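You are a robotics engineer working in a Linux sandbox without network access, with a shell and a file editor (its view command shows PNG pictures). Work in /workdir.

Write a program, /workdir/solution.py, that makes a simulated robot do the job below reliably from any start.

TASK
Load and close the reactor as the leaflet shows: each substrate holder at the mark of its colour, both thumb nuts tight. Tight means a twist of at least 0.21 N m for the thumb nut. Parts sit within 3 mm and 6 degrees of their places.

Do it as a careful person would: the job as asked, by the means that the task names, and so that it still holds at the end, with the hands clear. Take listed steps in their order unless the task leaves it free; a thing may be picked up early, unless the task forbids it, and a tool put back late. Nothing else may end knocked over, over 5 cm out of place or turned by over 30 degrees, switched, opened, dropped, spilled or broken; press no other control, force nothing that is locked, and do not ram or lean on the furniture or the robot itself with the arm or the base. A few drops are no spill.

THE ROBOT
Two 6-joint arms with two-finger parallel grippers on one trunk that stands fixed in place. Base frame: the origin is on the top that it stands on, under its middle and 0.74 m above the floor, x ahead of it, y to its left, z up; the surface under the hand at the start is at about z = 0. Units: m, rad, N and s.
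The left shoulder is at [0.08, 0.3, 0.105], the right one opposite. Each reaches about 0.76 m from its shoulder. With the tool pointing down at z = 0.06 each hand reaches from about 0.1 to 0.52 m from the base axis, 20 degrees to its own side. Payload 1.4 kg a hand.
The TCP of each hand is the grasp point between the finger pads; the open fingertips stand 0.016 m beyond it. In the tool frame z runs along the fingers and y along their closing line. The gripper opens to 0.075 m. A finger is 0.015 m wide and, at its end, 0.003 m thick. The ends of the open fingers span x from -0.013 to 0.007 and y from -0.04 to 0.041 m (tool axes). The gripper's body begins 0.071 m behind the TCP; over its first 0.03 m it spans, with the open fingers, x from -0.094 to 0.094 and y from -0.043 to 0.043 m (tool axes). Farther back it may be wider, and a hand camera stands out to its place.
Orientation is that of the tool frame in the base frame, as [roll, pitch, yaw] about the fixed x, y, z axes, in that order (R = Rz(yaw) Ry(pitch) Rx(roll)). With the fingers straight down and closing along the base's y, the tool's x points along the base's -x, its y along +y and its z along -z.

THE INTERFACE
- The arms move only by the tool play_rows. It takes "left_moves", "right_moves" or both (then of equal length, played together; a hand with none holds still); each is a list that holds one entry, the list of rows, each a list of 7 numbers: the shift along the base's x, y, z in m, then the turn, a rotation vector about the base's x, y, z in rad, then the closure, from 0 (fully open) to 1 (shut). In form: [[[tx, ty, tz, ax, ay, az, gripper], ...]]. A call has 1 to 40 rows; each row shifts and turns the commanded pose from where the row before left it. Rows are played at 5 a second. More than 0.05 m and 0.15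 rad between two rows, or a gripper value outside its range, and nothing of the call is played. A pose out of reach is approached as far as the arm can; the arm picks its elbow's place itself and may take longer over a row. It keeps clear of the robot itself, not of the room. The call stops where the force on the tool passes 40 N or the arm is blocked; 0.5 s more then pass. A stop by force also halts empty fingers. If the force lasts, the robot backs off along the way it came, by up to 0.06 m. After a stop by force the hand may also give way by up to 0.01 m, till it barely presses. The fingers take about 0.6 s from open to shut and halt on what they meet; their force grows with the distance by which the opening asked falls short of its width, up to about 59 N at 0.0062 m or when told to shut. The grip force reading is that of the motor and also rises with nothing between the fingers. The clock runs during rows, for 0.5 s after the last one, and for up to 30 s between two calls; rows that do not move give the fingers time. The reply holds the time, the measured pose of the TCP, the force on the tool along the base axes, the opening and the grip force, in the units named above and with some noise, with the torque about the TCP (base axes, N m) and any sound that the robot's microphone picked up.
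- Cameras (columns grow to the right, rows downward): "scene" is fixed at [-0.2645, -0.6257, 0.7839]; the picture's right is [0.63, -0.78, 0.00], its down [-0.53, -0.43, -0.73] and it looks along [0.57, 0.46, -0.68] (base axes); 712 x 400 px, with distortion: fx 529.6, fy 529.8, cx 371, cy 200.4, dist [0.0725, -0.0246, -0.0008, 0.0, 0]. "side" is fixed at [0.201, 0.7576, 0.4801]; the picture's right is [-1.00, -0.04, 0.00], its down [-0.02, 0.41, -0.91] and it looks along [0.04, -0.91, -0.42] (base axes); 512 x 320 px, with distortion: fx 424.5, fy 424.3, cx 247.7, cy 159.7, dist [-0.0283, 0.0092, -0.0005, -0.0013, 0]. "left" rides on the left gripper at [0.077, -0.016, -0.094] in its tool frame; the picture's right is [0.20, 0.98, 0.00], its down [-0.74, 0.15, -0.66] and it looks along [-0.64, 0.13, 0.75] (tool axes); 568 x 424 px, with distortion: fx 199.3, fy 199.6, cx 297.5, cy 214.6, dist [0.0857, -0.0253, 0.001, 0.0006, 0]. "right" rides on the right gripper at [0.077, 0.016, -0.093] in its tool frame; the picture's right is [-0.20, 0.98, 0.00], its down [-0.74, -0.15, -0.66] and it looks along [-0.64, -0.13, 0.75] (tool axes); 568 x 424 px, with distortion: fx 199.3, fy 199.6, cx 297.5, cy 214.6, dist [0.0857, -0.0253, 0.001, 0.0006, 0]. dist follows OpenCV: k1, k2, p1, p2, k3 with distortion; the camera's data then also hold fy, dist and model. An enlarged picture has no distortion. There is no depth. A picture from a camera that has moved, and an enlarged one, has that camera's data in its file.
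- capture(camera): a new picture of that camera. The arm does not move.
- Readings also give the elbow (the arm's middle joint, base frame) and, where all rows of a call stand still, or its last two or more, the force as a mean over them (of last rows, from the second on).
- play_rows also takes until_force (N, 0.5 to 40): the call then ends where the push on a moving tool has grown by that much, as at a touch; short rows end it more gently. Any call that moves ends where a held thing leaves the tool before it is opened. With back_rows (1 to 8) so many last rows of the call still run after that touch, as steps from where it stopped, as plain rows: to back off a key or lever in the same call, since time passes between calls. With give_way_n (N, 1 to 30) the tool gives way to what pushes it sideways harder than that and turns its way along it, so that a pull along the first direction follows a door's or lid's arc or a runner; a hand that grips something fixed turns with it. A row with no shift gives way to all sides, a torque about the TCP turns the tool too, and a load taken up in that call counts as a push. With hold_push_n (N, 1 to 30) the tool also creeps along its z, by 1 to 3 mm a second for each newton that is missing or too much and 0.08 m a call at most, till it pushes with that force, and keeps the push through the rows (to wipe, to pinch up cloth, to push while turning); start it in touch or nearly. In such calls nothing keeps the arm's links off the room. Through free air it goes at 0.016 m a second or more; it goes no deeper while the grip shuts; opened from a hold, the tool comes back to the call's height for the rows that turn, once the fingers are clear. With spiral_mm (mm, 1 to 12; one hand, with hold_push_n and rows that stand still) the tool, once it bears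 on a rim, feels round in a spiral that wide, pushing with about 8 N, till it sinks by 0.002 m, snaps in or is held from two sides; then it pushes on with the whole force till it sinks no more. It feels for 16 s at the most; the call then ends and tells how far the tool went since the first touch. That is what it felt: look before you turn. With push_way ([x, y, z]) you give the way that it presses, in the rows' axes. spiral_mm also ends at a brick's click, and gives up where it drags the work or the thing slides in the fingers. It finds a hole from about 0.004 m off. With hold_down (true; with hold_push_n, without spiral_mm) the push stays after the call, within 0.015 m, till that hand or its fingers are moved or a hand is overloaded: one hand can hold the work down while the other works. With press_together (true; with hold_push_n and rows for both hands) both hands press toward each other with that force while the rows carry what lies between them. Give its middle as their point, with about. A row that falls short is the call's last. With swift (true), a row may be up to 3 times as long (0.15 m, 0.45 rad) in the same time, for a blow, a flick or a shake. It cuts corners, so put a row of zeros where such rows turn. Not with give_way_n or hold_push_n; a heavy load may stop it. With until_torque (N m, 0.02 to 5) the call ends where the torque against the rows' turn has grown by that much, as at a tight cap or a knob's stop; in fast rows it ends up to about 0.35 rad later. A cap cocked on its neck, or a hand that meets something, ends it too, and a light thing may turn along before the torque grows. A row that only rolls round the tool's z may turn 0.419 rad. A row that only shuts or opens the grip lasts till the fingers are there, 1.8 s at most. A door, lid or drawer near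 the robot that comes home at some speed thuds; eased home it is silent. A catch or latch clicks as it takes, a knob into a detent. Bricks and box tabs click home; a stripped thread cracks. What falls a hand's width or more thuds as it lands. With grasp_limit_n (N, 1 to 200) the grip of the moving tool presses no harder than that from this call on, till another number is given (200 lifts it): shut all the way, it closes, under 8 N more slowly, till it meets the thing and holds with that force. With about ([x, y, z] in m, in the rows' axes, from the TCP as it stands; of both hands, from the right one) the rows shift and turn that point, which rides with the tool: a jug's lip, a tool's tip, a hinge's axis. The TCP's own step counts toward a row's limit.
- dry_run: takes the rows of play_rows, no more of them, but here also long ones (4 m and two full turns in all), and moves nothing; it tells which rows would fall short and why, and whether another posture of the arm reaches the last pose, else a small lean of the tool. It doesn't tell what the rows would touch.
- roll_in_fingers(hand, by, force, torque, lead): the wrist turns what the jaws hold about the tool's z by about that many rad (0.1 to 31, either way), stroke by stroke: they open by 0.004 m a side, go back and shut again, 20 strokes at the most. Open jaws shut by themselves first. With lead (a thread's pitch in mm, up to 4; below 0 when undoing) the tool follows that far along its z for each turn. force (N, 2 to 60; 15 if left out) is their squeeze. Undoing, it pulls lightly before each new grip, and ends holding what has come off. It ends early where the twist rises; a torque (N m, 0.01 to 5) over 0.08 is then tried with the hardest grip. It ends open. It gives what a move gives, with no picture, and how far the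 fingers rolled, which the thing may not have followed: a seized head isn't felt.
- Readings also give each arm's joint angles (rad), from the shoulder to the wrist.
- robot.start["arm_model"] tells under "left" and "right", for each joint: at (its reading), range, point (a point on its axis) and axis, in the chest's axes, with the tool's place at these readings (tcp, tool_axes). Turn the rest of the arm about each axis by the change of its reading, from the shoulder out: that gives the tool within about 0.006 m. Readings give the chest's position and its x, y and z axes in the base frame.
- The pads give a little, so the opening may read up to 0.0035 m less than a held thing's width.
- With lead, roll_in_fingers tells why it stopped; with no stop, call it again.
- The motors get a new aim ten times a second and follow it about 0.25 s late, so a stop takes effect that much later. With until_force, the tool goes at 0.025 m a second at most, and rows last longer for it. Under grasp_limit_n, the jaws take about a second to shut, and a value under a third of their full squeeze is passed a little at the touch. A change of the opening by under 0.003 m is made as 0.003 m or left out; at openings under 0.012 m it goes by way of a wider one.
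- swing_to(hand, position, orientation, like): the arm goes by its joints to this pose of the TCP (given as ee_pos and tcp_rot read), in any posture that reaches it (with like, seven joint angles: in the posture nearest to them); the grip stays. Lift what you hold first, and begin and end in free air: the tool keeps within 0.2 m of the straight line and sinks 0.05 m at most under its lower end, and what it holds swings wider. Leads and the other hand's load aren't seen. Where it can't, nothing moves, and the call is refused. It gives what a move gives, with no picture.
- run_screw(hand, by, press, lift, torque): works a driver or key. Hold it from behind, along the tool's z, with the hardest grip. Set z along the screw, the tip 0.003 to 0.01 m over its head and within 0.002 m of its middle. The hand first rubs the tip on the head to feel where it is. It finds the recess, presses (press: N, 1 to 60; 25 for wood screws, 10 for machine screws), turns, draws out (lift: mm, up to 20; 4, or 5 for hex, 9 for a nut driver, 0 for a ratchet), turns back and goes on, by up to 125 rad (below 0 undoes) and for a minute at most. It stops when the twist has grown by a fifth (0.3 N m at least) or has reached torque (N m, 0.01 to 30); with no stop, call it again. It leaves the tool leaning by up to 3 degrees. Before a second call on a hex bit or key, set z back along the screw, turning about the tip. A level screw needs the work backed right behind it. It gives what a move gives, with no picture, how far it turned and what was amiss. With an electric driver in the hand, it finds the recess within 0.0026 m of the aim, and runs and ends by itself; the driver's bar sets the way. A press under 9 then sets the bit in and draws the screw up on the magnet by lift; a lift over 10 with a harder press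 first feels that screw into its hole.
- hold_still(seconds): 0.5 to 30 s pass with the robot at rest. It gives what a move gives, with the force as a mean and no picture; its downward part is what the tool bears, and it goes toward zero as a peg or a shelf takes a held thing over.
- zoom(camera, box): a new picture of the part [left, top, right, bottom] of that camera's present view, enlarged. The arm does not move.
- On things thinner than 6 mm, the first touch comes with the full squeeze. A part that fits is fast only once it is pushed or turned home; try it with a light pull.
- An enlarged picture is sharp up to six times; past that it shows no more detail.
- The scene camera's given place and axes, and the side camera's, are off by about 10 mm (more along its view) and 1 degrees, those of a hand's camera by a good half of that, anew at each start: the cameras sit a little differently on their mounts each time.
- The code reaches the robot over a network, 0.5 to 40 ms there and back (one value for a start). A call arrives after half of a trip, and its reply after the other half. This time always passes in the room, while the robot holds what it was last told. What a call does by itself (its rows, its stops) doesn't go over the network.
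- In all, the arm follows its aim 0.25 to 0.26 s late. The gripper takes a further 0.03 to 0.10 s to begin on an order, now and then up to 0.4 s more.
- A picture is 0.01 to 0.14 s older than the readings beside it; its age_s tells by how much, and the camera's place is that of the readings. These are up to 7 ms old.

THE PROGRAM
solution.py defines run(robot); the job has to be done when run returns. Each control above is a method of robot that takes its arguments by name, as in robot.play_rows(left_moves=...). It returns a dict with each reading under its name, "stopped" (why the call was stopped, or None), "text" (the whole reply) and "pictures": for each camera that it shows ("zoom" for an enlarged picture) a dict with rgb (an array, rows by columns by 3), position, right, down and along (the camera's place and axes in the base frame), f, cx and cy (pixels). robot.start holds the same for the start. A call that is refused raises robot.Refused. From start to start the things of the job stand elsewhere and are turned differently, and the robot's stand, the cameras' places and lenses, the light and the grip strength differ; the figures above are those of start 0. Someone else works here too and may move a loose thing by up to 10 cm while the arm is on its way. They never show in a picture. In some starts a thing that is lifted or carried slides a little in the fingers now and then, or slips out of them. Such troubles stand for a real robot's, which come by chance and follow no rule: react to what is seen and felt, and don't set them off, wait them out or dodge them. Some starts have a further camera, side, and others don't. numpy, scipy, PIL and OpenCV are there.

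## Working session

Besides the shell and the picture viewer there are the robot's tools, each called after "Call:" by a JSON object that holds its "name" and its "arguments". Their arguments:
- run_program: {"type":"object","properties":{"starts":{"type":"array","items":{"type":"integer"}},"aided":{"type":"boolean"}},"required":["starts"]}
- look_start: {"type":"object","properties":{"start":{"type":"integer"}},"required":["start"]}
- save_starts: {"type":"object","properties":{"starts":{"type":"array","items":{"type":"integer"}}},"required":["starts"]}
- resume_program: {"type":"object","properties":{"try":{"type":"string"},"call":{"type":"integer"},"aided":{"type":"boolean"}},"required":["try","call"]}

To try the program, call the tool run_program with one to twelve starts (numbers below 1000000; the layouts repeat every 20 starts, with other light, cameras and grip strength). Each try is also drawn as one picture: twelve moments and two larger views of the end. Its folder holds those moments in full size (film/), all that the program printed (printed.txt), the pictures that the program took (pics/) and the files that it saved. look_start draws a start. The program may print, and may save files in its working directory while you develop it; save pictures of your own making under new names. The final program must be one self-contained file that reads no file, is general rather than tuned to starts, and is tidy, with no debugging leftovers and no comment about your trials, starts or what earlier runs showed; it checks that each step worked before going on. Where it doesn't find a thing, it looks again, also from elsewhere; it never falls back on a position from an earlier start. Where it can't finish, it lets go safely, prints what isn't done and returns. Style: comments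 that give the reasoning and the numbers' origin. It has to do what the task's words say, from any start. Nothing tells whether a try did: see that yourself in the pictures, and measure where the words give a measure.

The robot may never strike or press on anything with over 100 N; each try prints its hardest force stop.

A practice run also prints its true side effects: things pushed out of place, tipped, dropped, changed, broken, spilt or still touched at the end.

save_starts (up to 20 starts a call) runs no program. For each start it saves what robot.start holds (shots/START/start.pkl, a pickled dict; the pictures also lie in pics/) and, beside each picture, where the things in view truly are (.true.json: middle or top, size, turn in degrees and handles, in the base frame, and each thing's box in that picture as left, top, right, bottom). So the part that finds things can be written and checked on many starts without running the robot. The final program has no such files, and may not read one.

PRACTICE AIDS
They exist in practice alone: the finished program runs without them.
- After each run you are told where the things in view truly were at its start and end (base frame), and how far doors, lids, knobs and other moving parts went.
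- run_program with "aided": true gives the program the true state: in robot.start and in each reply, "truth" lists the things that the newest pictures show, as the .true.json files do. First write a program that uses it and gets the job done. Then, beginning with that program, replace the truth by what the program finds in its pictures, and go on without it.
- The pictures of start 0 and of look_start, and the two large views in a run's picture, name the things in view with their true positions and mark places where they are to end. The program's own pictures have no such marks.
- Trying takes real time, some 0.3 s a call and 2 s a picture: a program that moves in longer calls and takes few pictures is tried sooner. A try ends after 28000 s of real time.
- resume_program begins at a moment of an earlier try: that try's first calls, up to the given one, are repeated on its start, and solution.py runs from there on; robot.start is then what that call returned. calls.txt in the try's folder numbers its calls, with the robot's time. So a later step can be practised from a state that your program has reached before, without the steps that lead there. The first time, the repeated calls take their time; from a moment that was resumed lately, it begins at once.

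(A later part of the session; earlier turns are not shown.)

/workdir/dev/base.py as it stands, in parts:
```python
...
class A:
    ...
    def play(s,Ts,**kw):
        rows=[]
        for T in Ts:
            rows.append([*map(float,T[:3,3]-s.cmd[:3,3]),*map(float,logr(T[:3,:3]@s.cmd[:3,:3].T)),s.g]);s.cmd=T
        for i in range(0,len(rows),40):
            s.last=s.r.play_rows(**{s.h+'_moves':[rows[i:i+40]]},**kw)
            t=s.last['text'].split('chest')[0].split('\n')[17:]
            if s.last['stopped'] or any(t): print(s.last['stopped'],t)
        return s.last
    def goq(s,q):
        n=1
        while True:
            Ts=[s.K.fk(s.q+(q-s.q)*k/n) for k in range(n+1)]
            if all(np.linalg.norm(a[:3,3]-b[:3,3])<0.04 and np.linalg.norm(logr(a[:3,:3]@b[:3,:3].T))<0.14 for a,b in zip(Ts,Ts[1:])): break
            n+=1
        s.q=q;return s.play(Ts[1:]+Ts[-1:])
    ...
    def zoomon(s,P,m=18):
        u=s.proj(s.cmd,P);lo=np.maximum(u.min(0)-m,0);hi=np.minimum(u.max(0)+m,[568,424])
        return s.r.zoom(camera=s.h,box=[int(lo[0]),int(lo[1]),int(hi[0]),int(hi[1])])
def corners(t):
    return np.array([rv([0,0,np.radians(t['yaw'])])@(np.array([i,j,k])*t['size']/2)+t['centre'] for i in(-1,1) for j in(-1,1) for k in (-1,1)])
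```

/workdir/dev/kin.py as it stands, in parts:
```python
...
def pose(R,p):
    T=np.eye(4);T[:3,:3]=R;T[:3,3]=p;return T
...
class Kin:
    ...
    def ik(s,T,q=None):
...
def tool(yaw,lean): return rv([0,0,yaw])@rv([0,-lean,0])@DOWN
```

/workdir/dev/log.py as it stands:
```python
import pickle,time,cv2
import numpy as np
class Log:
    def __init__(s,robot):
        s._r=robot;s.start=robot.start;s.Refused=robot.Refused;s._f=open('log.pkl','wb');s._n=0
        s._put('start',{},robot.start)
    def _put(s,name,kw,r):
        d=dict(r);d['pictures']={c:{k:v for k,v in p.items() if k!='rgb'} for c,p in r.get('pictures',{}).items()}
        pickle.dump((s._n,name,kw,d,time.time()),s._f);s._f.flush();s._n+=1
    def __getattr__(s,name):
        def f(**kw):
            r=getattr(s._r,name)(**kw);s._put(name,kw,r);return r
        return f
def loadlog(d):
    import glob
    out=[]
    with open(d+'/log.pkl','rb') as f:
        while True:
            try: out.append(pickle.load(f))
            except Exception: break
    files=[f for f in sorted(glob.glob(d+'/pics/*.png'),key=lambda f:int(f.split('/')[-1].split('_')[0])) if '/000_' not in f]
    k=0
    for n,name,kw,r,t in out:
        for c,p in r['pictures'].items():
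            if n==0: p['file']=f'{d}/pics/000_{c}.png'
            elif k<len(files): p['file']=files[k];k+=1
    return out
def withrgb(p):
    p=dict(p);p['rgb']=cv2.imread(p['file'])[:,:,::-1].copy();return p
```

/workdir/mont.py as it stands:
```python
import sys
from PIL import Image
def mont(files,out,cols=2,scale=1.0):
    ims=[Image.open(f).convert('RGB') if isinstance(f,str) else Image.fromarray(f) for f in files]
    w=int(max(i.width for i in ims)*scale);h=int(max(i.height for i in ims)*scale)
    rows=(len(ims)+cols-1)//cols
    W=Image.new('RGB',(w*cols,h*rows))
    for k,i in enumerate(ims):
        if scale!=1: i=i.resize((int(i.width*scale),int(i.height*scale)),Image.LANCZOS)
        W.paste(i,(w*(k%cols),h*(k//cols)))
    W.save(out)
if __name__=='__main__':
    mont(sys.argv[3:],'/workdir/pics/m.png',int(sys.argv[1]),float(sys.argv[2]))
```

Call:
{"name": "run_program", "arguments": {"starts": [3,8,14], "aided": true}}

```text
start 3: the program ran to its end; ended at 127 s after 124 calls; force stops 0; side effects: none; picture: runs/004_start3/film.png
truly, at the start (base frame, m): reactor block middle [0.298, -0.094, 0.058], turned -88.0 degrees; white liner middle [0.379, 0.224, 0.034], turned 140.0 degrees; blue substrate holder middle [0.217, 0.2, 0.038], turned -63.0 degrees; liner lid middle [0.284, 0.288, 0.019], turned 27.0 degrees; white liner middle [0.401, 0.155, 0.034], turned 87.0 degrees; orange substrate holder middle [0.23, 0.097, 0.038], turned -90.0 degrees; liner lid middle [0.305, 0.17, 0.021], turned -90.0 degrees; white liner middle [0.38, 0.097, 0.034], turned -90.0 degrees; green substrate holder middle [0.214, 0.257, 0.038], turned -115.0 degrees; liner lid middle [0.305, 0.097, 0.021], turned -90.0 degrees;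 clamp bar middle [0.31, -0.372, 0.024], turned -87.0 degrees; disc spring pack middle [0.216, -0.286, 0.014], turned -87.0 degrees; disc spring pack middle [0.402, -0.371, 0.006], turned 101.0 degrees; thumb nut middle [0.411, -0.428, 0.009], turned -120.0 degrees; thumb nut middle [0.224, -0.466, 0.017], turned -87.0 degrees; reactor leaflet middle [0.568, -0.332, 0.133], turned -93.0 degrees
truly, at the end (base frame, m): reactor block middle [0.298, -0.094, 0.058], turned -88.0 degrees; white liner middle [0.379, 0.224, 0.034], turned 140.0 degrees; blue substrate holder middle [0.217, 0.2, 0.038], turned -63.0 degrees; liner lid middle [0.284, 0.288, 0.019], turned 27.0 degrees; white liner middle [0.401, 0.155, 0.034], turned 87.0 degrees; orange substrate holder middle [0.23, 0.097, 0.038], turned -90.0 degrees; liner lid middle [0.305, 0.17, 0.021], turned -90.0 degrees; white liner middle [0.38, 0.097, 0.034], turned -90.0 degrees; green substrate holder middle [0.214, 0.257, 0.038], turned -115.0 degrees; liner lid middle [0.305, 0.097, 0.021], turned -90.0 degrees; clamp bar middle [0.31, -0.372, 0.024], turned -87.0 degrees; disc spring pack middle [0.216, -0.286, 0.014], turned -87.0 degrees; disc spring pack middle [0.402, -0.371, 0.006], turned 101.0 degrees; thumb nut middle [0.411, -0.428, 0.009], turned -120.0 degrees; thumb nut middle [0.224, -0.466, 0.017], turned -87.0 degrees; blue t-shirt middle [0.237, 0.473, 0.044], its own corners (two of the hem, then the upper outer ends) [[0.143, 0.464, 0.003], [0.247, 0.491, 0.002], [0.156, 0.344, 0.012], [0.168, 0.532, 0.001]], the middle of its top edge [0.347, 0.44, 0.005], 12% lying open
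 -0.698]", '']
None ["left joints allow a turn about the tool's z of: [2.094, -2.094]", '']
None ["right joints allow a turn about the tool's z of: [2.269, -1.92]", '']
None ["right joints allow a turn about the tool's z of: [2.269, -1.92]", '']
None ["right joints allow a turn about the tool's z of: [2.793, -1.396]", '']
None ["right joints allow a turn about the tool's z of: [3.142, -1.222]", '']
None ["right joints allow a turn about the tool's z of: [2.967, -1.222]", '']
None ["right joints allow a turn about the tool's z of: [2.618, -1.745]", '']
None ["right joints allow a turn about the tool's z of: [2.443, -1.92]", '']
None ["right joints allow a turn about the tool's z of: [2.269, -2.094]", '']
None ["right joints allow a turn about the tool's z of: [2.094, -2.269]", '']
None ["right joints allow a turn about the tool's z of: [1.92, -2.443]", '']
None ["right joints allow a turn about the tool's z of: [1.92, -2.443]", '']
None ["right joints allow a turn about the tool's z of: [1.745, -2.618]", '']
None ["right joints allow a turn about the tool's z of: [1.745, -2.443]", '']
None ["right joints allow a turn about the tool's z of: [1.745, -2.443]", '']
None ["right joints allow a turn about the tool's z of: [1.222, -2.967]", '']
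None ["right joints allow a turn about the tool's z of: [0.698, -0.175]", '']
None ["right joints allow a turn about the tool's z of: [1.047, -0.349]", '']
None ["right joints allow a turn about the tool's z of: [4.014, -0.349]", '']
None ["right joints allow a turn about the tool's z of: [0.698, -0.175]", '']
None ["right joints allow a turn about the tool's z of: [1.047, 0.0]", '']
None ["right joints allow a turn about the tool's z of: [1.047, -0.349]", '']
None ["right joints allow a turn about the tool's z of: [4.014, -0.175]", '']
None ["right joints allow a turn about the tool's z of: [0.349, -0.349]", '']
None ["right joints allow a turn about the tool's z of: [3.665, -0.698]", '']
None ["right joints allow a turn about the tool's z of: [3.665, -0.524]", '']
None ["right joints allow a turn about the tool's z of: [3.84, -0.524]", '']
None ["right joints allow a turn about the tool's z of: [3.84, -0.349]", '']
None ["right joints allow a turn about the tool's z of: [3.491, -0.873]", '']
None ["right joints allow a turn about the tool's z of: [4.189, -0.175]", '']
None ["right joints allow a turn about the tool's z of: [4.014, -0.175]", '']
None ["right joints allow a turn about the tool's z of: [2.094, -2.094]", '']

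start 8: the program ran to its end; ended at 117 s after 124 calls; force stops 0; side effects: none; picture: runs/004_start8/film.png
truly, at the start (base frame, m): reactor block middle [0.326, -0.048, 0.058], turned 94.0 degrees; white liner middle [0.421, 0.3, 0.034], turned -85.0 degrees; blue substrate holder middle [0.278, 0.215, 0.038], turned -85.0 degrees; liner lid middle [0.347, 0.294, 0.021], turned -85.0 degrees; white liner middle [0.428, 0.228, 0.034], turned -85.0 degrees; orange substrate holder middle [0.207, 0.15, 0.012], turned 91.0 degrees; liner lid middle [0.353, 0.221, 0.021], turned -85.0 degrees; white liner middle [0.434, 0.155, 0.034], turned -85.0 degrees; green substrate holder middle [0.255, 0.28, 0.038], turned 53.0 degrees; liner lid middle [0.359, 0.149, 0.021], turned -85.0 degrees; clamp bar middle [0.411, -0.327, 0.024], turned -86.0 degrees; disc spring pack middle [0.315, -0.244, 0.014], turned -86.0 degrees; disc spring pack middle [0.242, -0.275, 0.006], turned 132.0 degrees; thumb nut middle [0.241, -0.354, 0.009], turned -40.0 degrees; thumb nut middle [0.277, -0.418, 0.017], turned 81.0 degrees; clamp board middle [0.361, -0.331, 0.01], turned -86.0 degrees
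truly, at the end (base frame, m): reactor block middle [0.326, -0.048, 0.058], turned 94.0 degrees; white liner middle [0.421, 0.3, 0.034], turned -85.0 degrees; blue substrate holder middle [0.278, 0.215, 0.038], turned -85.0 degrees; liner lid middle [0.347, 0.294, 0.021], turned -85.0 degrees; white liner middle [0.428, 0.228, 0.034], turned -85.0 degrees; orange substrate holder middle [0.207, 0.15, 0.012], turned 91.0 degrees; liner lid middle [0.353, 0.221, 0.021], turned -85.0 degrees; white liner middle [0.434, 0.155, 0.034], turned -85.0 degrees; green substrate holder middle [0.255, 0.28, 0.038], turned 53.0 degrees; liner lid middle [0.359, 0.149, 0.021], turned -85.0 degrees; clamp bar middle [0.411, -0.327, 0.024], turned -86.0 degrees; disc spring pack middle [0.315, -0.244, 0.014], turned -86.0 degrees; disc spring pack middle [0.242, -0.275, 0.006], turned 132.0 degrees; thumb nut middle [0.241, -0.354, 0.009], turned -40.0 degrees; thumb nut middle [0.277, -0.418, 0.017], turned 81.0 degrees; clamp board middle [0.361, -0.331, 0.01], turned -86.0 degrees
 -0.175]", '']
None ["left joints allow a turn about the tool's z of: [2.094, -2.094]", '']
None ["right joints allow a turn about the tool's z of: [2.269, -1.92]", '']
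None ["right joints allow a turn about the tool's z of: [1.92, -2.269]", '']
None ["right joints allow a turn about the tool's z of: [2.269, -2.094]", '']
None ["right joints allow a turn about the tool's z of: [2.618, -1.745]", '']
None ["right joints allow a turn about the tool's z of: [2.793, -1.396]", '']
None ["right joints allow a turn about the tool's z of: [3.491, -0.873]", '']
None ["right joints allow a turn about the tool's z of: [3.491, -0.873]", '']
None ["right joints allow a turn about the tool's z of: [3.665, -0.698]", '']
None ["right joints allow a turn about the tool's z of: [0.524, -0.698]", '']
None ["right joints allow a turn about the tool's z of: [4.014, -0.349]", '']
None ["right joints allow a turn about the tool's z of: [4.189, -0.175]", '']
None ["right joints allow a turn about the tool's z of: [4.189, 0.0]", '']
None ["right joints allow a turn about the tool's z of: [3.84, -0.524]", '']
None ["right joints allow a turn about the tool's z of: [4.189, 0.0]", '']
None ["right joints allow a turn about the tool's z of: [0.873, -0.175]", '']
None ["right joints allow a turn about the tool's z of: [4.189, -0.175]", '']
None ["right joints allow a turn about the tool's z of: [1.047, -0.175]", '']
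None ["right joints allow a turn about the tool's z of: [1.222, -0.349]", '']
None ["right joints allow a turn about the tool's z of: [4.189, -0.175]", '']
None ["right joints allow a turn about the tool's z of: [2.094, -2.269]", '']
None ["right joints allow a turn about the tool's z of: [1.745, -2.443]", '']
None ["right joints allow a turn about the tool's z of: [1.745, -2.443]", '']
None ["right joints allow a turn about the tool's z of: [1.92, -2.443]", '']
None ["right joints allow a turn about the tool's z of: [1.745, -2.443]", '']
None ["right joints allow a turn about the tool's z of: [1.745, -2.618]", '']
None ["right joints allow a turn about the tool's z of: [1.222, -2.967]", '']
None ["right joints allow a turn about the tool's z of: [1.396, -2.793]", '']
None ["right joints allow a turn about the tool's z of: [0.873, -0.349]", '']
None ["right joints allow a turn about the tool's z of: [0.175, -4.189]", '']
None ["right joints allow a turn about the tool's z of: [3.142, -1.222]", '']
None ["right joints allow a turn about the tool's z of: [2.094, -2.094]", '']

start 14: the program ran to its end; ended at 109 s after 124 calls; force stops 0; side effects: none; picture: runs/004_start14/film.png
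truly, at the start (base frame, m): reactor block middle [0.315, 0.008, 0.058], turned -127.0 degrees; white liner middle [0.435, 0.38, 0.034], turned -169.0 degrees; blue substrate holder middle [0.305, 0.277, 0.038], turned -85.0 degrees; liner lid middle [0.376, 0.372, 0.021], turned -81.0 degrees; white liner middle [0.439, 0.28, 0.034], turned -152.0 degrees; orange substrate holder middle [0.311, 0.205, 0.038], turned -85.0 degrees; liner lid middle [0.379, 0.283, 0.021], turned -85.0 degrees; white liner middle [0.46, 0.217, 0.034], turned -85.0 degrees; green substrate holder middle [0.298, 0.35, 0.038], turned -85.0 degrees; liner lid middle [0.385, 0.211, 0.021], turned -85.0 degrees; clamp bar middle [0.414, -0.266, 0.024], turned -82.0 degrees; disc spring pack middle [0.291, -0.186, 0.014], turned -161.0 degrees; disc spring pack middle [0.371, -0.3, 0.014], turned 108.0 degrees; thumb nut middle [0.329, -0.303, 0.017], turned -82.0 degrees; thumb nut middle [0.287, -0.354, 0.017], turned 12.0 degrees; liner board middle [0.379, 0.283, 0.004], turned -85.0 degrees
truly, at the end (base frame, m): reactor block middle [0.315, 0.008, 0.058], turned -127.0 degrees; white liner middle [0.435, 0.38, 0.034], turned -169.0 degrees; blue substrate holder middle [0.305, 0.277, 0.038], turned -85.0 degrees; liner lid middle [0.376, 0.372, 0.021], turned -81.0 degrees; white liner middle [0.439, 0.28, 0.034], turned -152.0 degrees; orange substrate holder middle [0.311, 0.205, 0.038], turned -85.0 degrees; liner lid middle [0.379, 0.283, 0.021], turned -85.0 degrees; white liner middle [0.46, 0.217, 0.034], turned -85.0 degrees; green substrate holder middle [0.298, 0.35, 0.038], turned -85.0 degrees; liner lid middle [0.385, 0.211, 0.021], turned -85.0 degrees; clamp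 bar middle [0.414, -0.266, 0.024], turned -82.0 degrees; disc spring pack middle [0.291, -0.186, 0.014], turned -161.0 degrees; disc spring pack middle [0.371, -0.3, 0.014], turned 108.0 degrees; thumb nut middle [0.329, -0.303, 0.017], turned -82.0 degrees; thumb nut middle [0.287, -0.354, 0.017], turned 12.0 degrees; liner board middle [0.379, 0.283, 0.004], turned -85.0 degrees
]", '']
None ["left joints allow a turn about the tool's z of: [2.094, -2.094]", '']
None ["right joints allow a turn about the tool's z of: [1.745, -2.618]", '']
None ["right joints allow a turn about the tool's z of: [1.745, -2.618]", '']
None ["right joints allow a turn about the tool's z of: [1.745, -2.618]", '']
None ["right joints allow a turn about the tool's z of: [1.222, -3.142]", '']
None ["right joints allow a turn about the tool's z of: [0.698, -3.665]", '']
None ["right joints allow a turn about the tool's z of: [1.047, -3.491]", '']
None ["right joints allow a turn about the tool's z of: [1.047, -3.316]", '']
None ["right joints allow a turn about the tool's z of: [1.047, -3.142]", '']
None ["right joints allow a turn about the tool's z of: [0.873, -0.349]", '']
None ["right joints allow a turn about the tool's z of: [0.175, -1.571]", '']
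None ["right joints allow a turn about the tool's z of: [0.873, -3.316]", '']
None ["right joints allow a turn about the tool's z of: [0.873, -3.491]", '']
None ["right joints allow a turn about the tool's z of: [3.316, -0.873]", '']
None ["right joints allow a turn about the tool's z of: [3.491, -0.698]", '']
None ["right joints allow a turn about the tool's z of: [3.316, -1.047]", '']
None ["right joints allow a turn about the tool's z of: [2.793, -1.396]", '']
None ["right joints allow a turn about the tool's z of: [3.142, -1.222]", '']
None ["right joints allow a turn about the tool's z of: [3.491, -0.873]", '']
None ["right joints allow a turn about the tool's z of: [0.873, -0.175]", '']
None ["right joints allow a turn about the tool's z of: [3.84, -0.349]", '']
None ["right joints allow a turn about the tool's z of: [4.014, -0.349]", '']
None ["right joints allow a turn about the tool's z of: [3.84, -0.349]", '']
None ["right joints allow a turn about the tool's z of: [3.84, -0.349]", '']
None ["right joints allow a turn about the tool's z of: [3.491, -0.698]", '']
None ["right joints allow a turn about the tool's z of: [3.316, -1.047]", '']
None ["right joints allow a turn about the tool's z of: [3.316, -1.047]", '']
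None ["right joints allow a turn about the tool's z of: [0.873, -0.524]", '']
None ["right joints allow a turn about the tool's z of: [4.014, -0.175]", '']
None ["right joints allow a turn about the tool's z of: [4.014, -0.175]", '']
None ["right joints allow a turn about the tool's z of: [4.189, -0.175]", '']
None ["right joints allow a turn about the tool's z of: [2.094, -2.094]", '']
```

```bash
cd /workdir; ls runs; cd runs/*4_start3/pics;  Z=($(ls *_zoom.png)); echo ${#Z[@]}; python3 /workdir/mont.py 3 0.9 ${Z[0]} ${Z[10]} ${Z[20]} ${Z[32]} ${Z[42]} ${Z[52]}
```

```text
002_start0
003_start0
004_start14
004_start3
004_start8
60
```

View /workdir/pics/m.png

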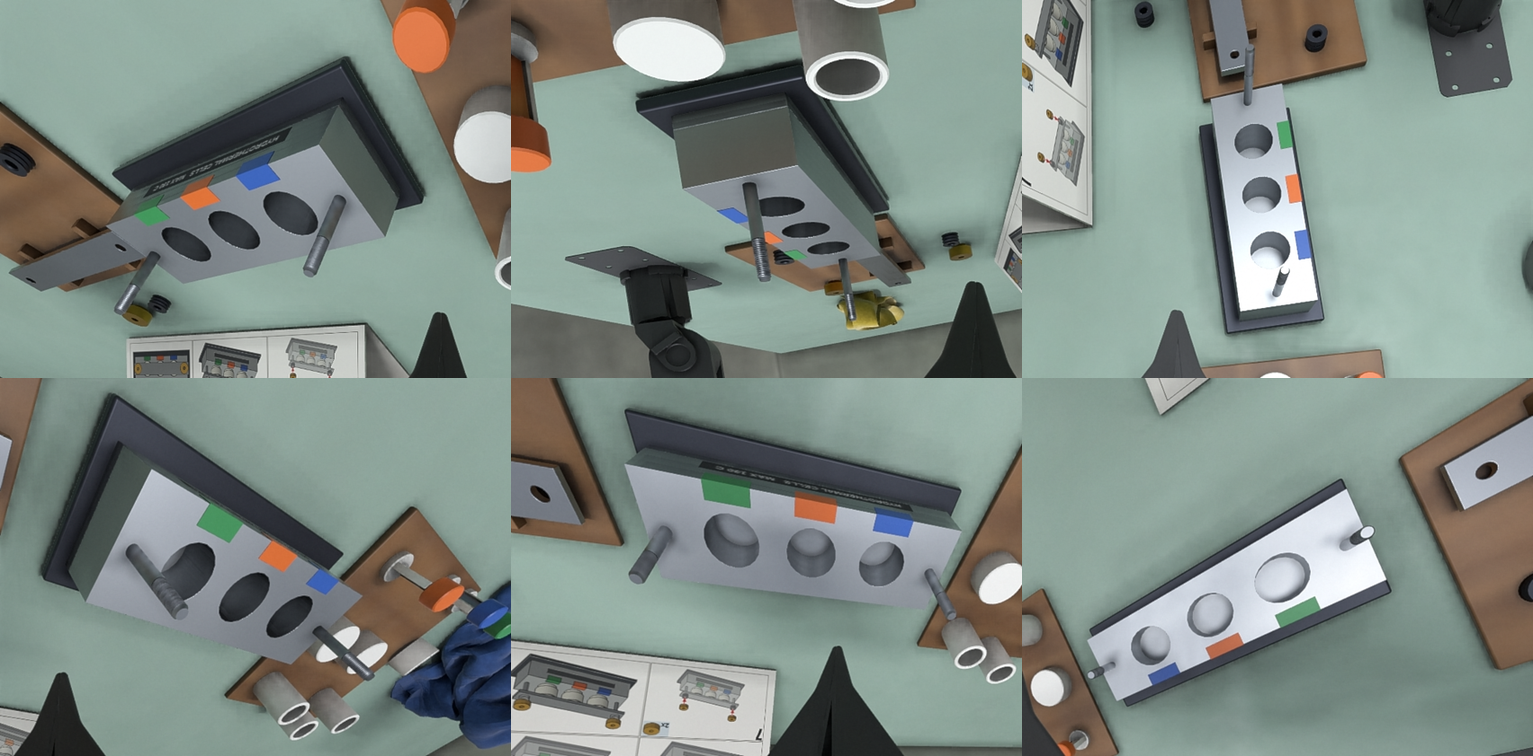

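```bash
cd /workdir
cat > dev/e3.py <<'E'
def run(robot):
    robot=Log(robot);rng=np.random.default_rng(1)
    tr=robot.start['truth']
    arms={h:A(robot,h) for h in('left','right')}
    park=np.array([-0.3,-0.05,1.6,1.45,1.57,0])
    L,R=arms['left'],arms['right']
    R.goq(park)
    # hand shape from outside
    for yaw in (0,0.75,1.5,-0.75,-1.5):
        for g in (0,1):
            L.g=g;T=pose(tool(yaw,0),[0.28,0.25,0.165]);L.goq(L.K.ik(T))
            p=robot.start['pictures']['side']
            for c,hw in (([0.28,0.25,0.245],120),([0.28,0.25,0.185],48)):
                X=(np.array(c)-p['position'])@np.array([p['right'],p['down'],p['along']]).T
                u=X[:2]/X[2]*p['f']+[p['cx'],p['cy']]
                robot.zoom(camera='side',box=[int(max(0,u[0]-hw)),int(max(0,u[1]-hw*.9)),int(u[0]+hw),int(u[1]+hw*.9)])
    for h,a in arms.items():
        a.goq(np.array([0.0,0.1,1.3,1.45,1.57+0.7,1.5]))
        for g in (0,.2,.4,.6,.8,1):
            a.g=g;a.play([a.cmd]*3);robot.zoom(camera=h,box=[0,0,568,424]);robot.zoom(camera=h,box=[170,150,426,342])
        a.g=0
        done=set()
        for t in tr:
            if t['name'] in done or t['name'] in('reactor block','reactor leaflet','clamp board','liner board') or (t['centre'][1]>0)!=(h=='left'): continue
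            done.add(t['name'])
            c=np.array(t['centre']);az=np.arctan2(c[1]-a.K.pt[0][1],c[0]-0.06)
            for dy,ln in ((0,0.0),(1.3,-0.3),(-1.3,0.3)):
                Rr=tool(az+dy,ln)
                T=pose(Rr,[c[0],c[1],max(0.10,t['foot_top_z'][1]+0.04)]+np.array([np.cos(az+dy),np.sin(az+dy),0])*(0.01-ln*0.15))
                q=a.K.ik(T)
                if q is None or q[3]>1.52: continue
                a.goq(q);a.zoomon(corners(t),14)
        a.goq(park)
E
sed -i "s/if s.last\['stopped'\] or any(t): print(s.last\['stopped'\],t)/t=[x for x in t if x and 'allow a turn' not in x]\n            if s.last['stopped'] or t: print(s.last['stopped'],t)/" dev/base.py
cat dev/kin.py dev/log.py dev/base.py dev/e3.py > solution.py; python3 -c "
import pickle
for s in range(20):
    d=pickle.load(open(f'shots/{s}/start.pkl','rb'));P=d['pictures']
    print(s,[(c,P[c]['position'].round(2).tolist(),P[c]['f']) for c in ('scene','side')],P['left']['f'],P['left']['cx'],P['left']['cy'],P['left']['rgb'].shape,P['left']['position'].round(3),d['left_ee_pos'],d['chest position'])
" | cut -c1-220
```

```text
0 [('scene', [-0.26, -0.63, 0.78], 529.6), ('side', [0.2, 0.76, 0.48], 424.5)] 199.3 297.5 214.6 (424, 568, 3) [0.321 0.278 0.216] [0.396, 0.2946, 0.1209] [-0.0002, 0.0, 0.1052]
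1 [('scene', [-0.42, -0.94, 0.79], 536.7), ('side', [0.25, 0.77, 0.36], 424.5)] 199.3 297.5 214.6 (424, 568, 3) [0.323 0.279 0.219] [0.3983, 0.2946, 0.1244] [0.0, 0.0001, 0.105]
2 [('scene', [0.27, -0.61, 0.9], 366.3), ('side', [0.08, -0.91, 0.39], 424.5)] 199.3 297.5 214.6 (424, 568, 3) [0.323 0.279 0.211] [0.3995, 0.2949, 0.1172] [0.0, -0.0001, 0.1049]
3 [('scene', [-0.17, -0.63, 0.77], 441.9), ('side', [-0.49, -1.06, 0.44], 424.5)] 199.3 297.5 214.6 (424, 568, 3) [0.322 0.281 0.206] [0.3979, 0.2945, 0.1119] [-0.0, 0.0001, 0.1051]
4 [('scene', [-0.42, -1.04, 0.83], 536.7), ('side', [0.03, -1.03, 0.41], 424.5)] 199.3 297.5 214.6 (424, 568, 3) [0.32  0.281 0.21 ] [0.3982, 0.2945, 0.1159] [-0.0001, 0.0001, 0.1051]
5 [('scene', [-0.57, -0.87, 1.32], 536.7), ('side', [-0.44, -1.0, 0.52], 424.5)] 199.3 297.5 214.6 (424, 568, 3) [0.321 0.281 0.21 ] [0.3973, 0.2952, 0.1161] [-0.0, -0.0004, 0.1051]
6 [('scene', [-0.26, -0.58, 0.74], 512.9), ('side', [-0.15, 0.63, 0.48], 395.4)] 199.3 297.5 214.6 (424, 568, 3) [0.324 0.279 0.198] [0.4001, 0.2945, 0.1048] [0.0001, 0.0002, 0.1052]
7 [('scene', [-0.16, 0.65, 0.66], 513.8), ('side', [-0.14, -0.66, 1.14], 424.5)] 199.3 297.5 214.6 (424, 568, 3) [0.322 0.28  0.208] [0.4002, 0.2949, 0.1144] [-0.0, -0.0001, 0.105]
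8 [('scene', [-0.19, -0.92, 0.92], 536.7), ('side', [-0.57, -0.91, 0.38], 424.5)] 199.3 297.5 214.6 (424, 568, 3) [0.32  0.279 0.209] [0.3977, 0.2948, 0.114] [0.0, 0.0, 0.1051]
9 [('scene', [0.01, -0.63, 0.9], 397.3), ('side', [-0.54, -0.99, 0.63], 424.5)] 199.3 297.5 214.6 (424, 568, 3) [0.32  0.278 0.21 ] [0.3984, 0.294, 0.1154] [-0.0001, 0.0, 0.105]
10 [('scene', [-0.15, -0.77, 0.73], 480.6), ('side', [-0.08, 0.7, 0.44], 424.5)] 199.3 297.5 214.6 (424, 568, 3) [0.32 0.28 0.21] [0.399, 0.2942, 0.1161] [0.0001, -0.0002, 0.1051]
11 [('scene', [-0.29, -0.67, 0.68], 536.7), ('side', [0.24, -0.95, 0.55], 397.4)] 199.3 297.5 214.6 (424, 568, 3) [0.322 0.278 0.21 ] [0.3989, 0.2947, 0.1162] [0.0, 0.0, 0.105]
12 [('scene', [-0.2, -0.7, 0.7], 462.8), ('side', [-0.4, 0.86, 0.57], 424.5)] 199.3 297.5 214.6 (424, 568, 3) [0.321 0.278 0.212] [0.3982, 0.2946, 0.1173] [-0.0001, -0.0001, 0.1051]
13 [('scene', [-0.25, -0.98, 0.86], 536.7), ('side', [0.24, 0.81, 0.48], 403.3)] 199.3 297.5 214.6 (424, 568, 3) [0.321 0.28  0.222] [0.398, 0.2946, 0.1269] [-0.0001, -0.0002, 0.105]
14 [('scene', [-0.4, -0.68, 1.55], 536.7), ('side', [-0.45, -0.94, 0.63], 424.5)] 199.3 297.5 214.6 (424, 568, 3) [0.32  0.28  0.217] [0.3939, 0.2942, 0.1214] [0.0, 0.0001, 0.105]
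15 [('scene', [-0.29, -0.68, 0.68], 534.9), ('side', [0.38, 0.77, 0.44], 424.5)] 199.3 297.5 214.6 (424, 568, 3) [0.321 0.278 0.212] [0.3988, 0.2945, 0.1174] [-0.0001, 0.0001, 0.105]
16 [('scene', [0.05, -0.67, 0.87], 433.4), ('side', [-0.53, 0.84, 0.61], 424.5)] 199.3 297.5 214.6 (424, 568, 3) [0.32  0.28  0.209] [0.3989, 0.2941, 0.1148] [0.0001, -0.0, 0.105]
17 [('scene', [-0.3, -1.01, 1.52], 536.7), ('side', [0.03, -1.02, 0.45], 409.5)] 199.3 297.5 214.6 (424, 568, 3) [0.321 0.28  0.21 ] [0.3966, 0.2946, 0.1157] [-0.0001, 0.0001, 0.105]
18 [('scene', [-0.29, -0.78, 1.06], 536.7), ('side', [-0.26, -0.75, 0.44], 424.5)] 199.3 297.5 214.6 (424, 568, 3) [0.321 0.28  0.204] [0.396, 0.2949, 0.109] [-0.0, -0.0002, 0.105]
19 [('scene', [0.54, -0.61, 0.82], 361.3), ('side', [-0.54, 0.86, 0.46], 424.5)] 199.3 297.5 214.6 (424, 568, 3) [0.321 0.278 0.212] [0.3988, 0.294, 0.1177] [-0.0, -0.0, 0.1048]
```

Call:
{"name": "run_program", "arguments": {"starts": [15], "aided": true}}

```text
start 15: the program ran to its end; ended at 134 s after 119 calls; force stops 0; side effects: none; picture: runs/005_start15/film.png
truly, at the start (base frame, m): reactor block middle [0.256, -0.09, 0.058], turned -79.0 degrees; white liner middle [0.382, 0.262, 0.034], turned -82.0 degrees; blue substrate holder middle [0.214, 0.186, 0.038], turned 166.0 degrees; liner lid middle [0.3, 0.283, 0.021], turned 178.0 degrees; white liner middle [0.393, 0.19, 0.034], turned -82.0 degrees; orange substrate holder middle [0.255, 0.096, 0.038], turned -82.0 degrees; liner lid middle [0.319, 0.179, 0.021], turned -82.0 degrees; white liner middle [0.404, 0.118, 0.034], turned -82.0 degrees; green substrate holder middle [0.246, 0.267, 0.038], turned 75.0 degrees; liner lid middle [0.329, 0.107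, 0.021], turned -82.0 degrees; clamp bar middle [0.369, -0.374, 0.024], turned -89.0 degrees; disc spring pack middle [0.278, -0.286, 0.014], turned -89.0 degrees; disc spring pack middle [0.237, -0.312, 0.014], turned -146.0 degrees; thumb nut middle [0.28, -0.401, 0.017], turned -89.0 degrees; thumb nut middle [0.223, -0.437, 0.013], turned 131.0 degrees; reactor leaflet middle [0.543, -0.364, 0.133], turned -92.0 degrees
truly, at the end (base frame, m): reactor block middle [0.256, -0.09, 0.058], turned -79.0 degrees; white liner middle [0.382, 0.262, 0.034], turned -82.0 degrees; blue substrate holder middle [0.214, 0.186, 0.038], turned 166.0 degrees; liner lid middle [0.3, 0.283, 0.021], turned 178.0 degrees; white liner middle [0.393, 0.19, 0.034], turned -82.0 degrees; orange substrate holder middle [0.255, 0.096, 0.038], turned -82.0 degrees; liner lid middle [0.319, 0.179, 0.021], turned -82.0 degrees; white liner middle [0.404, 0.118, 0.034], turned -82.0 degrees; green substrate holder middle [0.246, 0.267, 0.038], turned 75.0 degrees; liner lid middle [0.329, 0.107, 0.021], turned -82.0 degrees; clamp bar middle [0.369, -0.374, 0.024], turned -89.0 degrees; disc spring pack middle [0.278, -0.286, 0.014], turned -89.0 degrees; disc spring pack middle [0.237, -0.312, 0.014], turned -146.0 degrees; thumb nut middle [0.28, -0.401, 0.017], turned -89.0 degrees; thumb nut middle [0.223, -0.437, 0.013], turned 131.0 degrees; blue t-shirt middle [0.237, 0.473, 0.044], its own corners (two of the hem, then the upper outer ends) [[0.143, 0.464, 0.004], [0.247, 0.491, 0.002], [0.156, 0.343, 0.012], [0.168, 0.532, 0.001]], the middle of its top edge [0.347, 0.44, 0.005], 12% lying open
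None ['right_joint angles: [-0.291, -0.035, 0.0, 1.59, 1.44, 1.569, 0.009]', 'right_elbow: [0.0699, -0.3029, 0.369]']
None ['right_joint angles: [-0.291, -0.035, 0.0, 1.59, 1.442, 1.569, 0.009]', 'right_elbow: [0.0699, -0.3029, 0.369]']
None ['right_joint angles: [-0.291, -0.037, 0.0, 1.59, 1.442, 1.569, 0.009]', 'right_elbow: [0.0699, -0.3029, 0.369]']
None ['right_joint angles: [-0.291, -0.037, 0.0, 1.592, 1.443, 1.569, 0.009]', 'right_elbow: [0.0699, -0.3029, 0.369]']
None ['right_joint angles: [-0.295, -0.042, 0.0, 1.595, 1.442, 1.567, 0.009]', 'right_elbow: [0.0689, -0.3032, 0.369]']
None ['right_joint angles: [-0.295, -0.042, 0.0, 1.597, 1.443, 1.567, 0.009]', 'right_elbow: [0.0689, -0.3032, 0.369]']
None ['right_joint angles: [-0.295, -0.042, 0.0, 1.597, 1.443, 1.567, 0.009]', 'right_elbow: [0.0689, -0.3032, 0.369]']
None ['right_joint angles: [-0.295, -0.042, 0.0, 1.597, 1.443, 1.567, 0.009]', 'right_elbow: [0.0689, -0.3032, 0.369]']
None ['right_joint angles: [-0.295, -0.042, 0.0, 1.597, 1.443, 1.567, 0.009]', 'right_elbow: [0.068, -0.3029, 0.3691]']
None ['right_joint angles: [-0.297, -0.042, 0.0, 1.597, 1.443, 1.567, 0.009]', 'right_elbow: [0.068, -0.3029, 0.3691]']
None ['right_joint angles: [-0.297, -0.042, 0.0, 1.597, 1.443, 1.567, 0.009]', 'right_elbow: [0.068, -0.3029, 0.3691]']
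None ['right_joint angles: [-0.003, 0.091, 0.0, 1.311, 1.45, 2.26, 1.492]', 'right_elbow: [0.1041, -0.3001, 0.3678]']
None ['right_joint angles: [-0.003, 0.094, 0.0, 1.307, 1.45, 2.26, 1.497]', 'right_elbow: [0.1051, -0.3001, 0.3679]']
None ['right_joint angles: [-0.003, 0.093, 0.0, 1.309, 1.45, 2.26, 1.497]', 'right_elbow: [0.1051, -0.3001, 0.3679]']
None ['right_joint angles: [-0.003, 0.093, 0.0, 1.309, 1.45, 2.26, 1.497]', 'right_elbow: [0.1051, -0.3001, 0.3679]']
None ['right_joint angles: [-0.003, 0.093, 0.0, 1.309, 1.45, 2.26, 1.497]', 'right_elbow: [0.1051, -0.3001, 0.3679]']
None ['right_joint angles: [-0.003, 0.093, 0.0, 1.307, 1.45, 2.26, 1.497]', 'right_elbow: [0.1051, -0.3001, 0.3679]']
```

```bash
cd /workdir; cd runs/*5_start15/pics;  Z=($(ls *_zoom.png)); echo ${#Z[@]}; python3 /workdir/mont.py 3 1 ${Z[0]} ${Z[8]} ${Z[18]} ${Z[1]} ${Z[9]} ${Z[19]}; cp /workdir/pics/m.png /workdir/pics/m1.png;  python3 /workdir/mont.py 4 0.7 ${Z[32]} ${Z[33]} ${Z[35]} ${Z[36]} ${Z[37]} ${Z[38]} ${Z[-1]} ${Z[-3]} ${Z[-4]} ${Z[-6]} ${Z[-7]} ${Z[-9]}
```

```text
68
```

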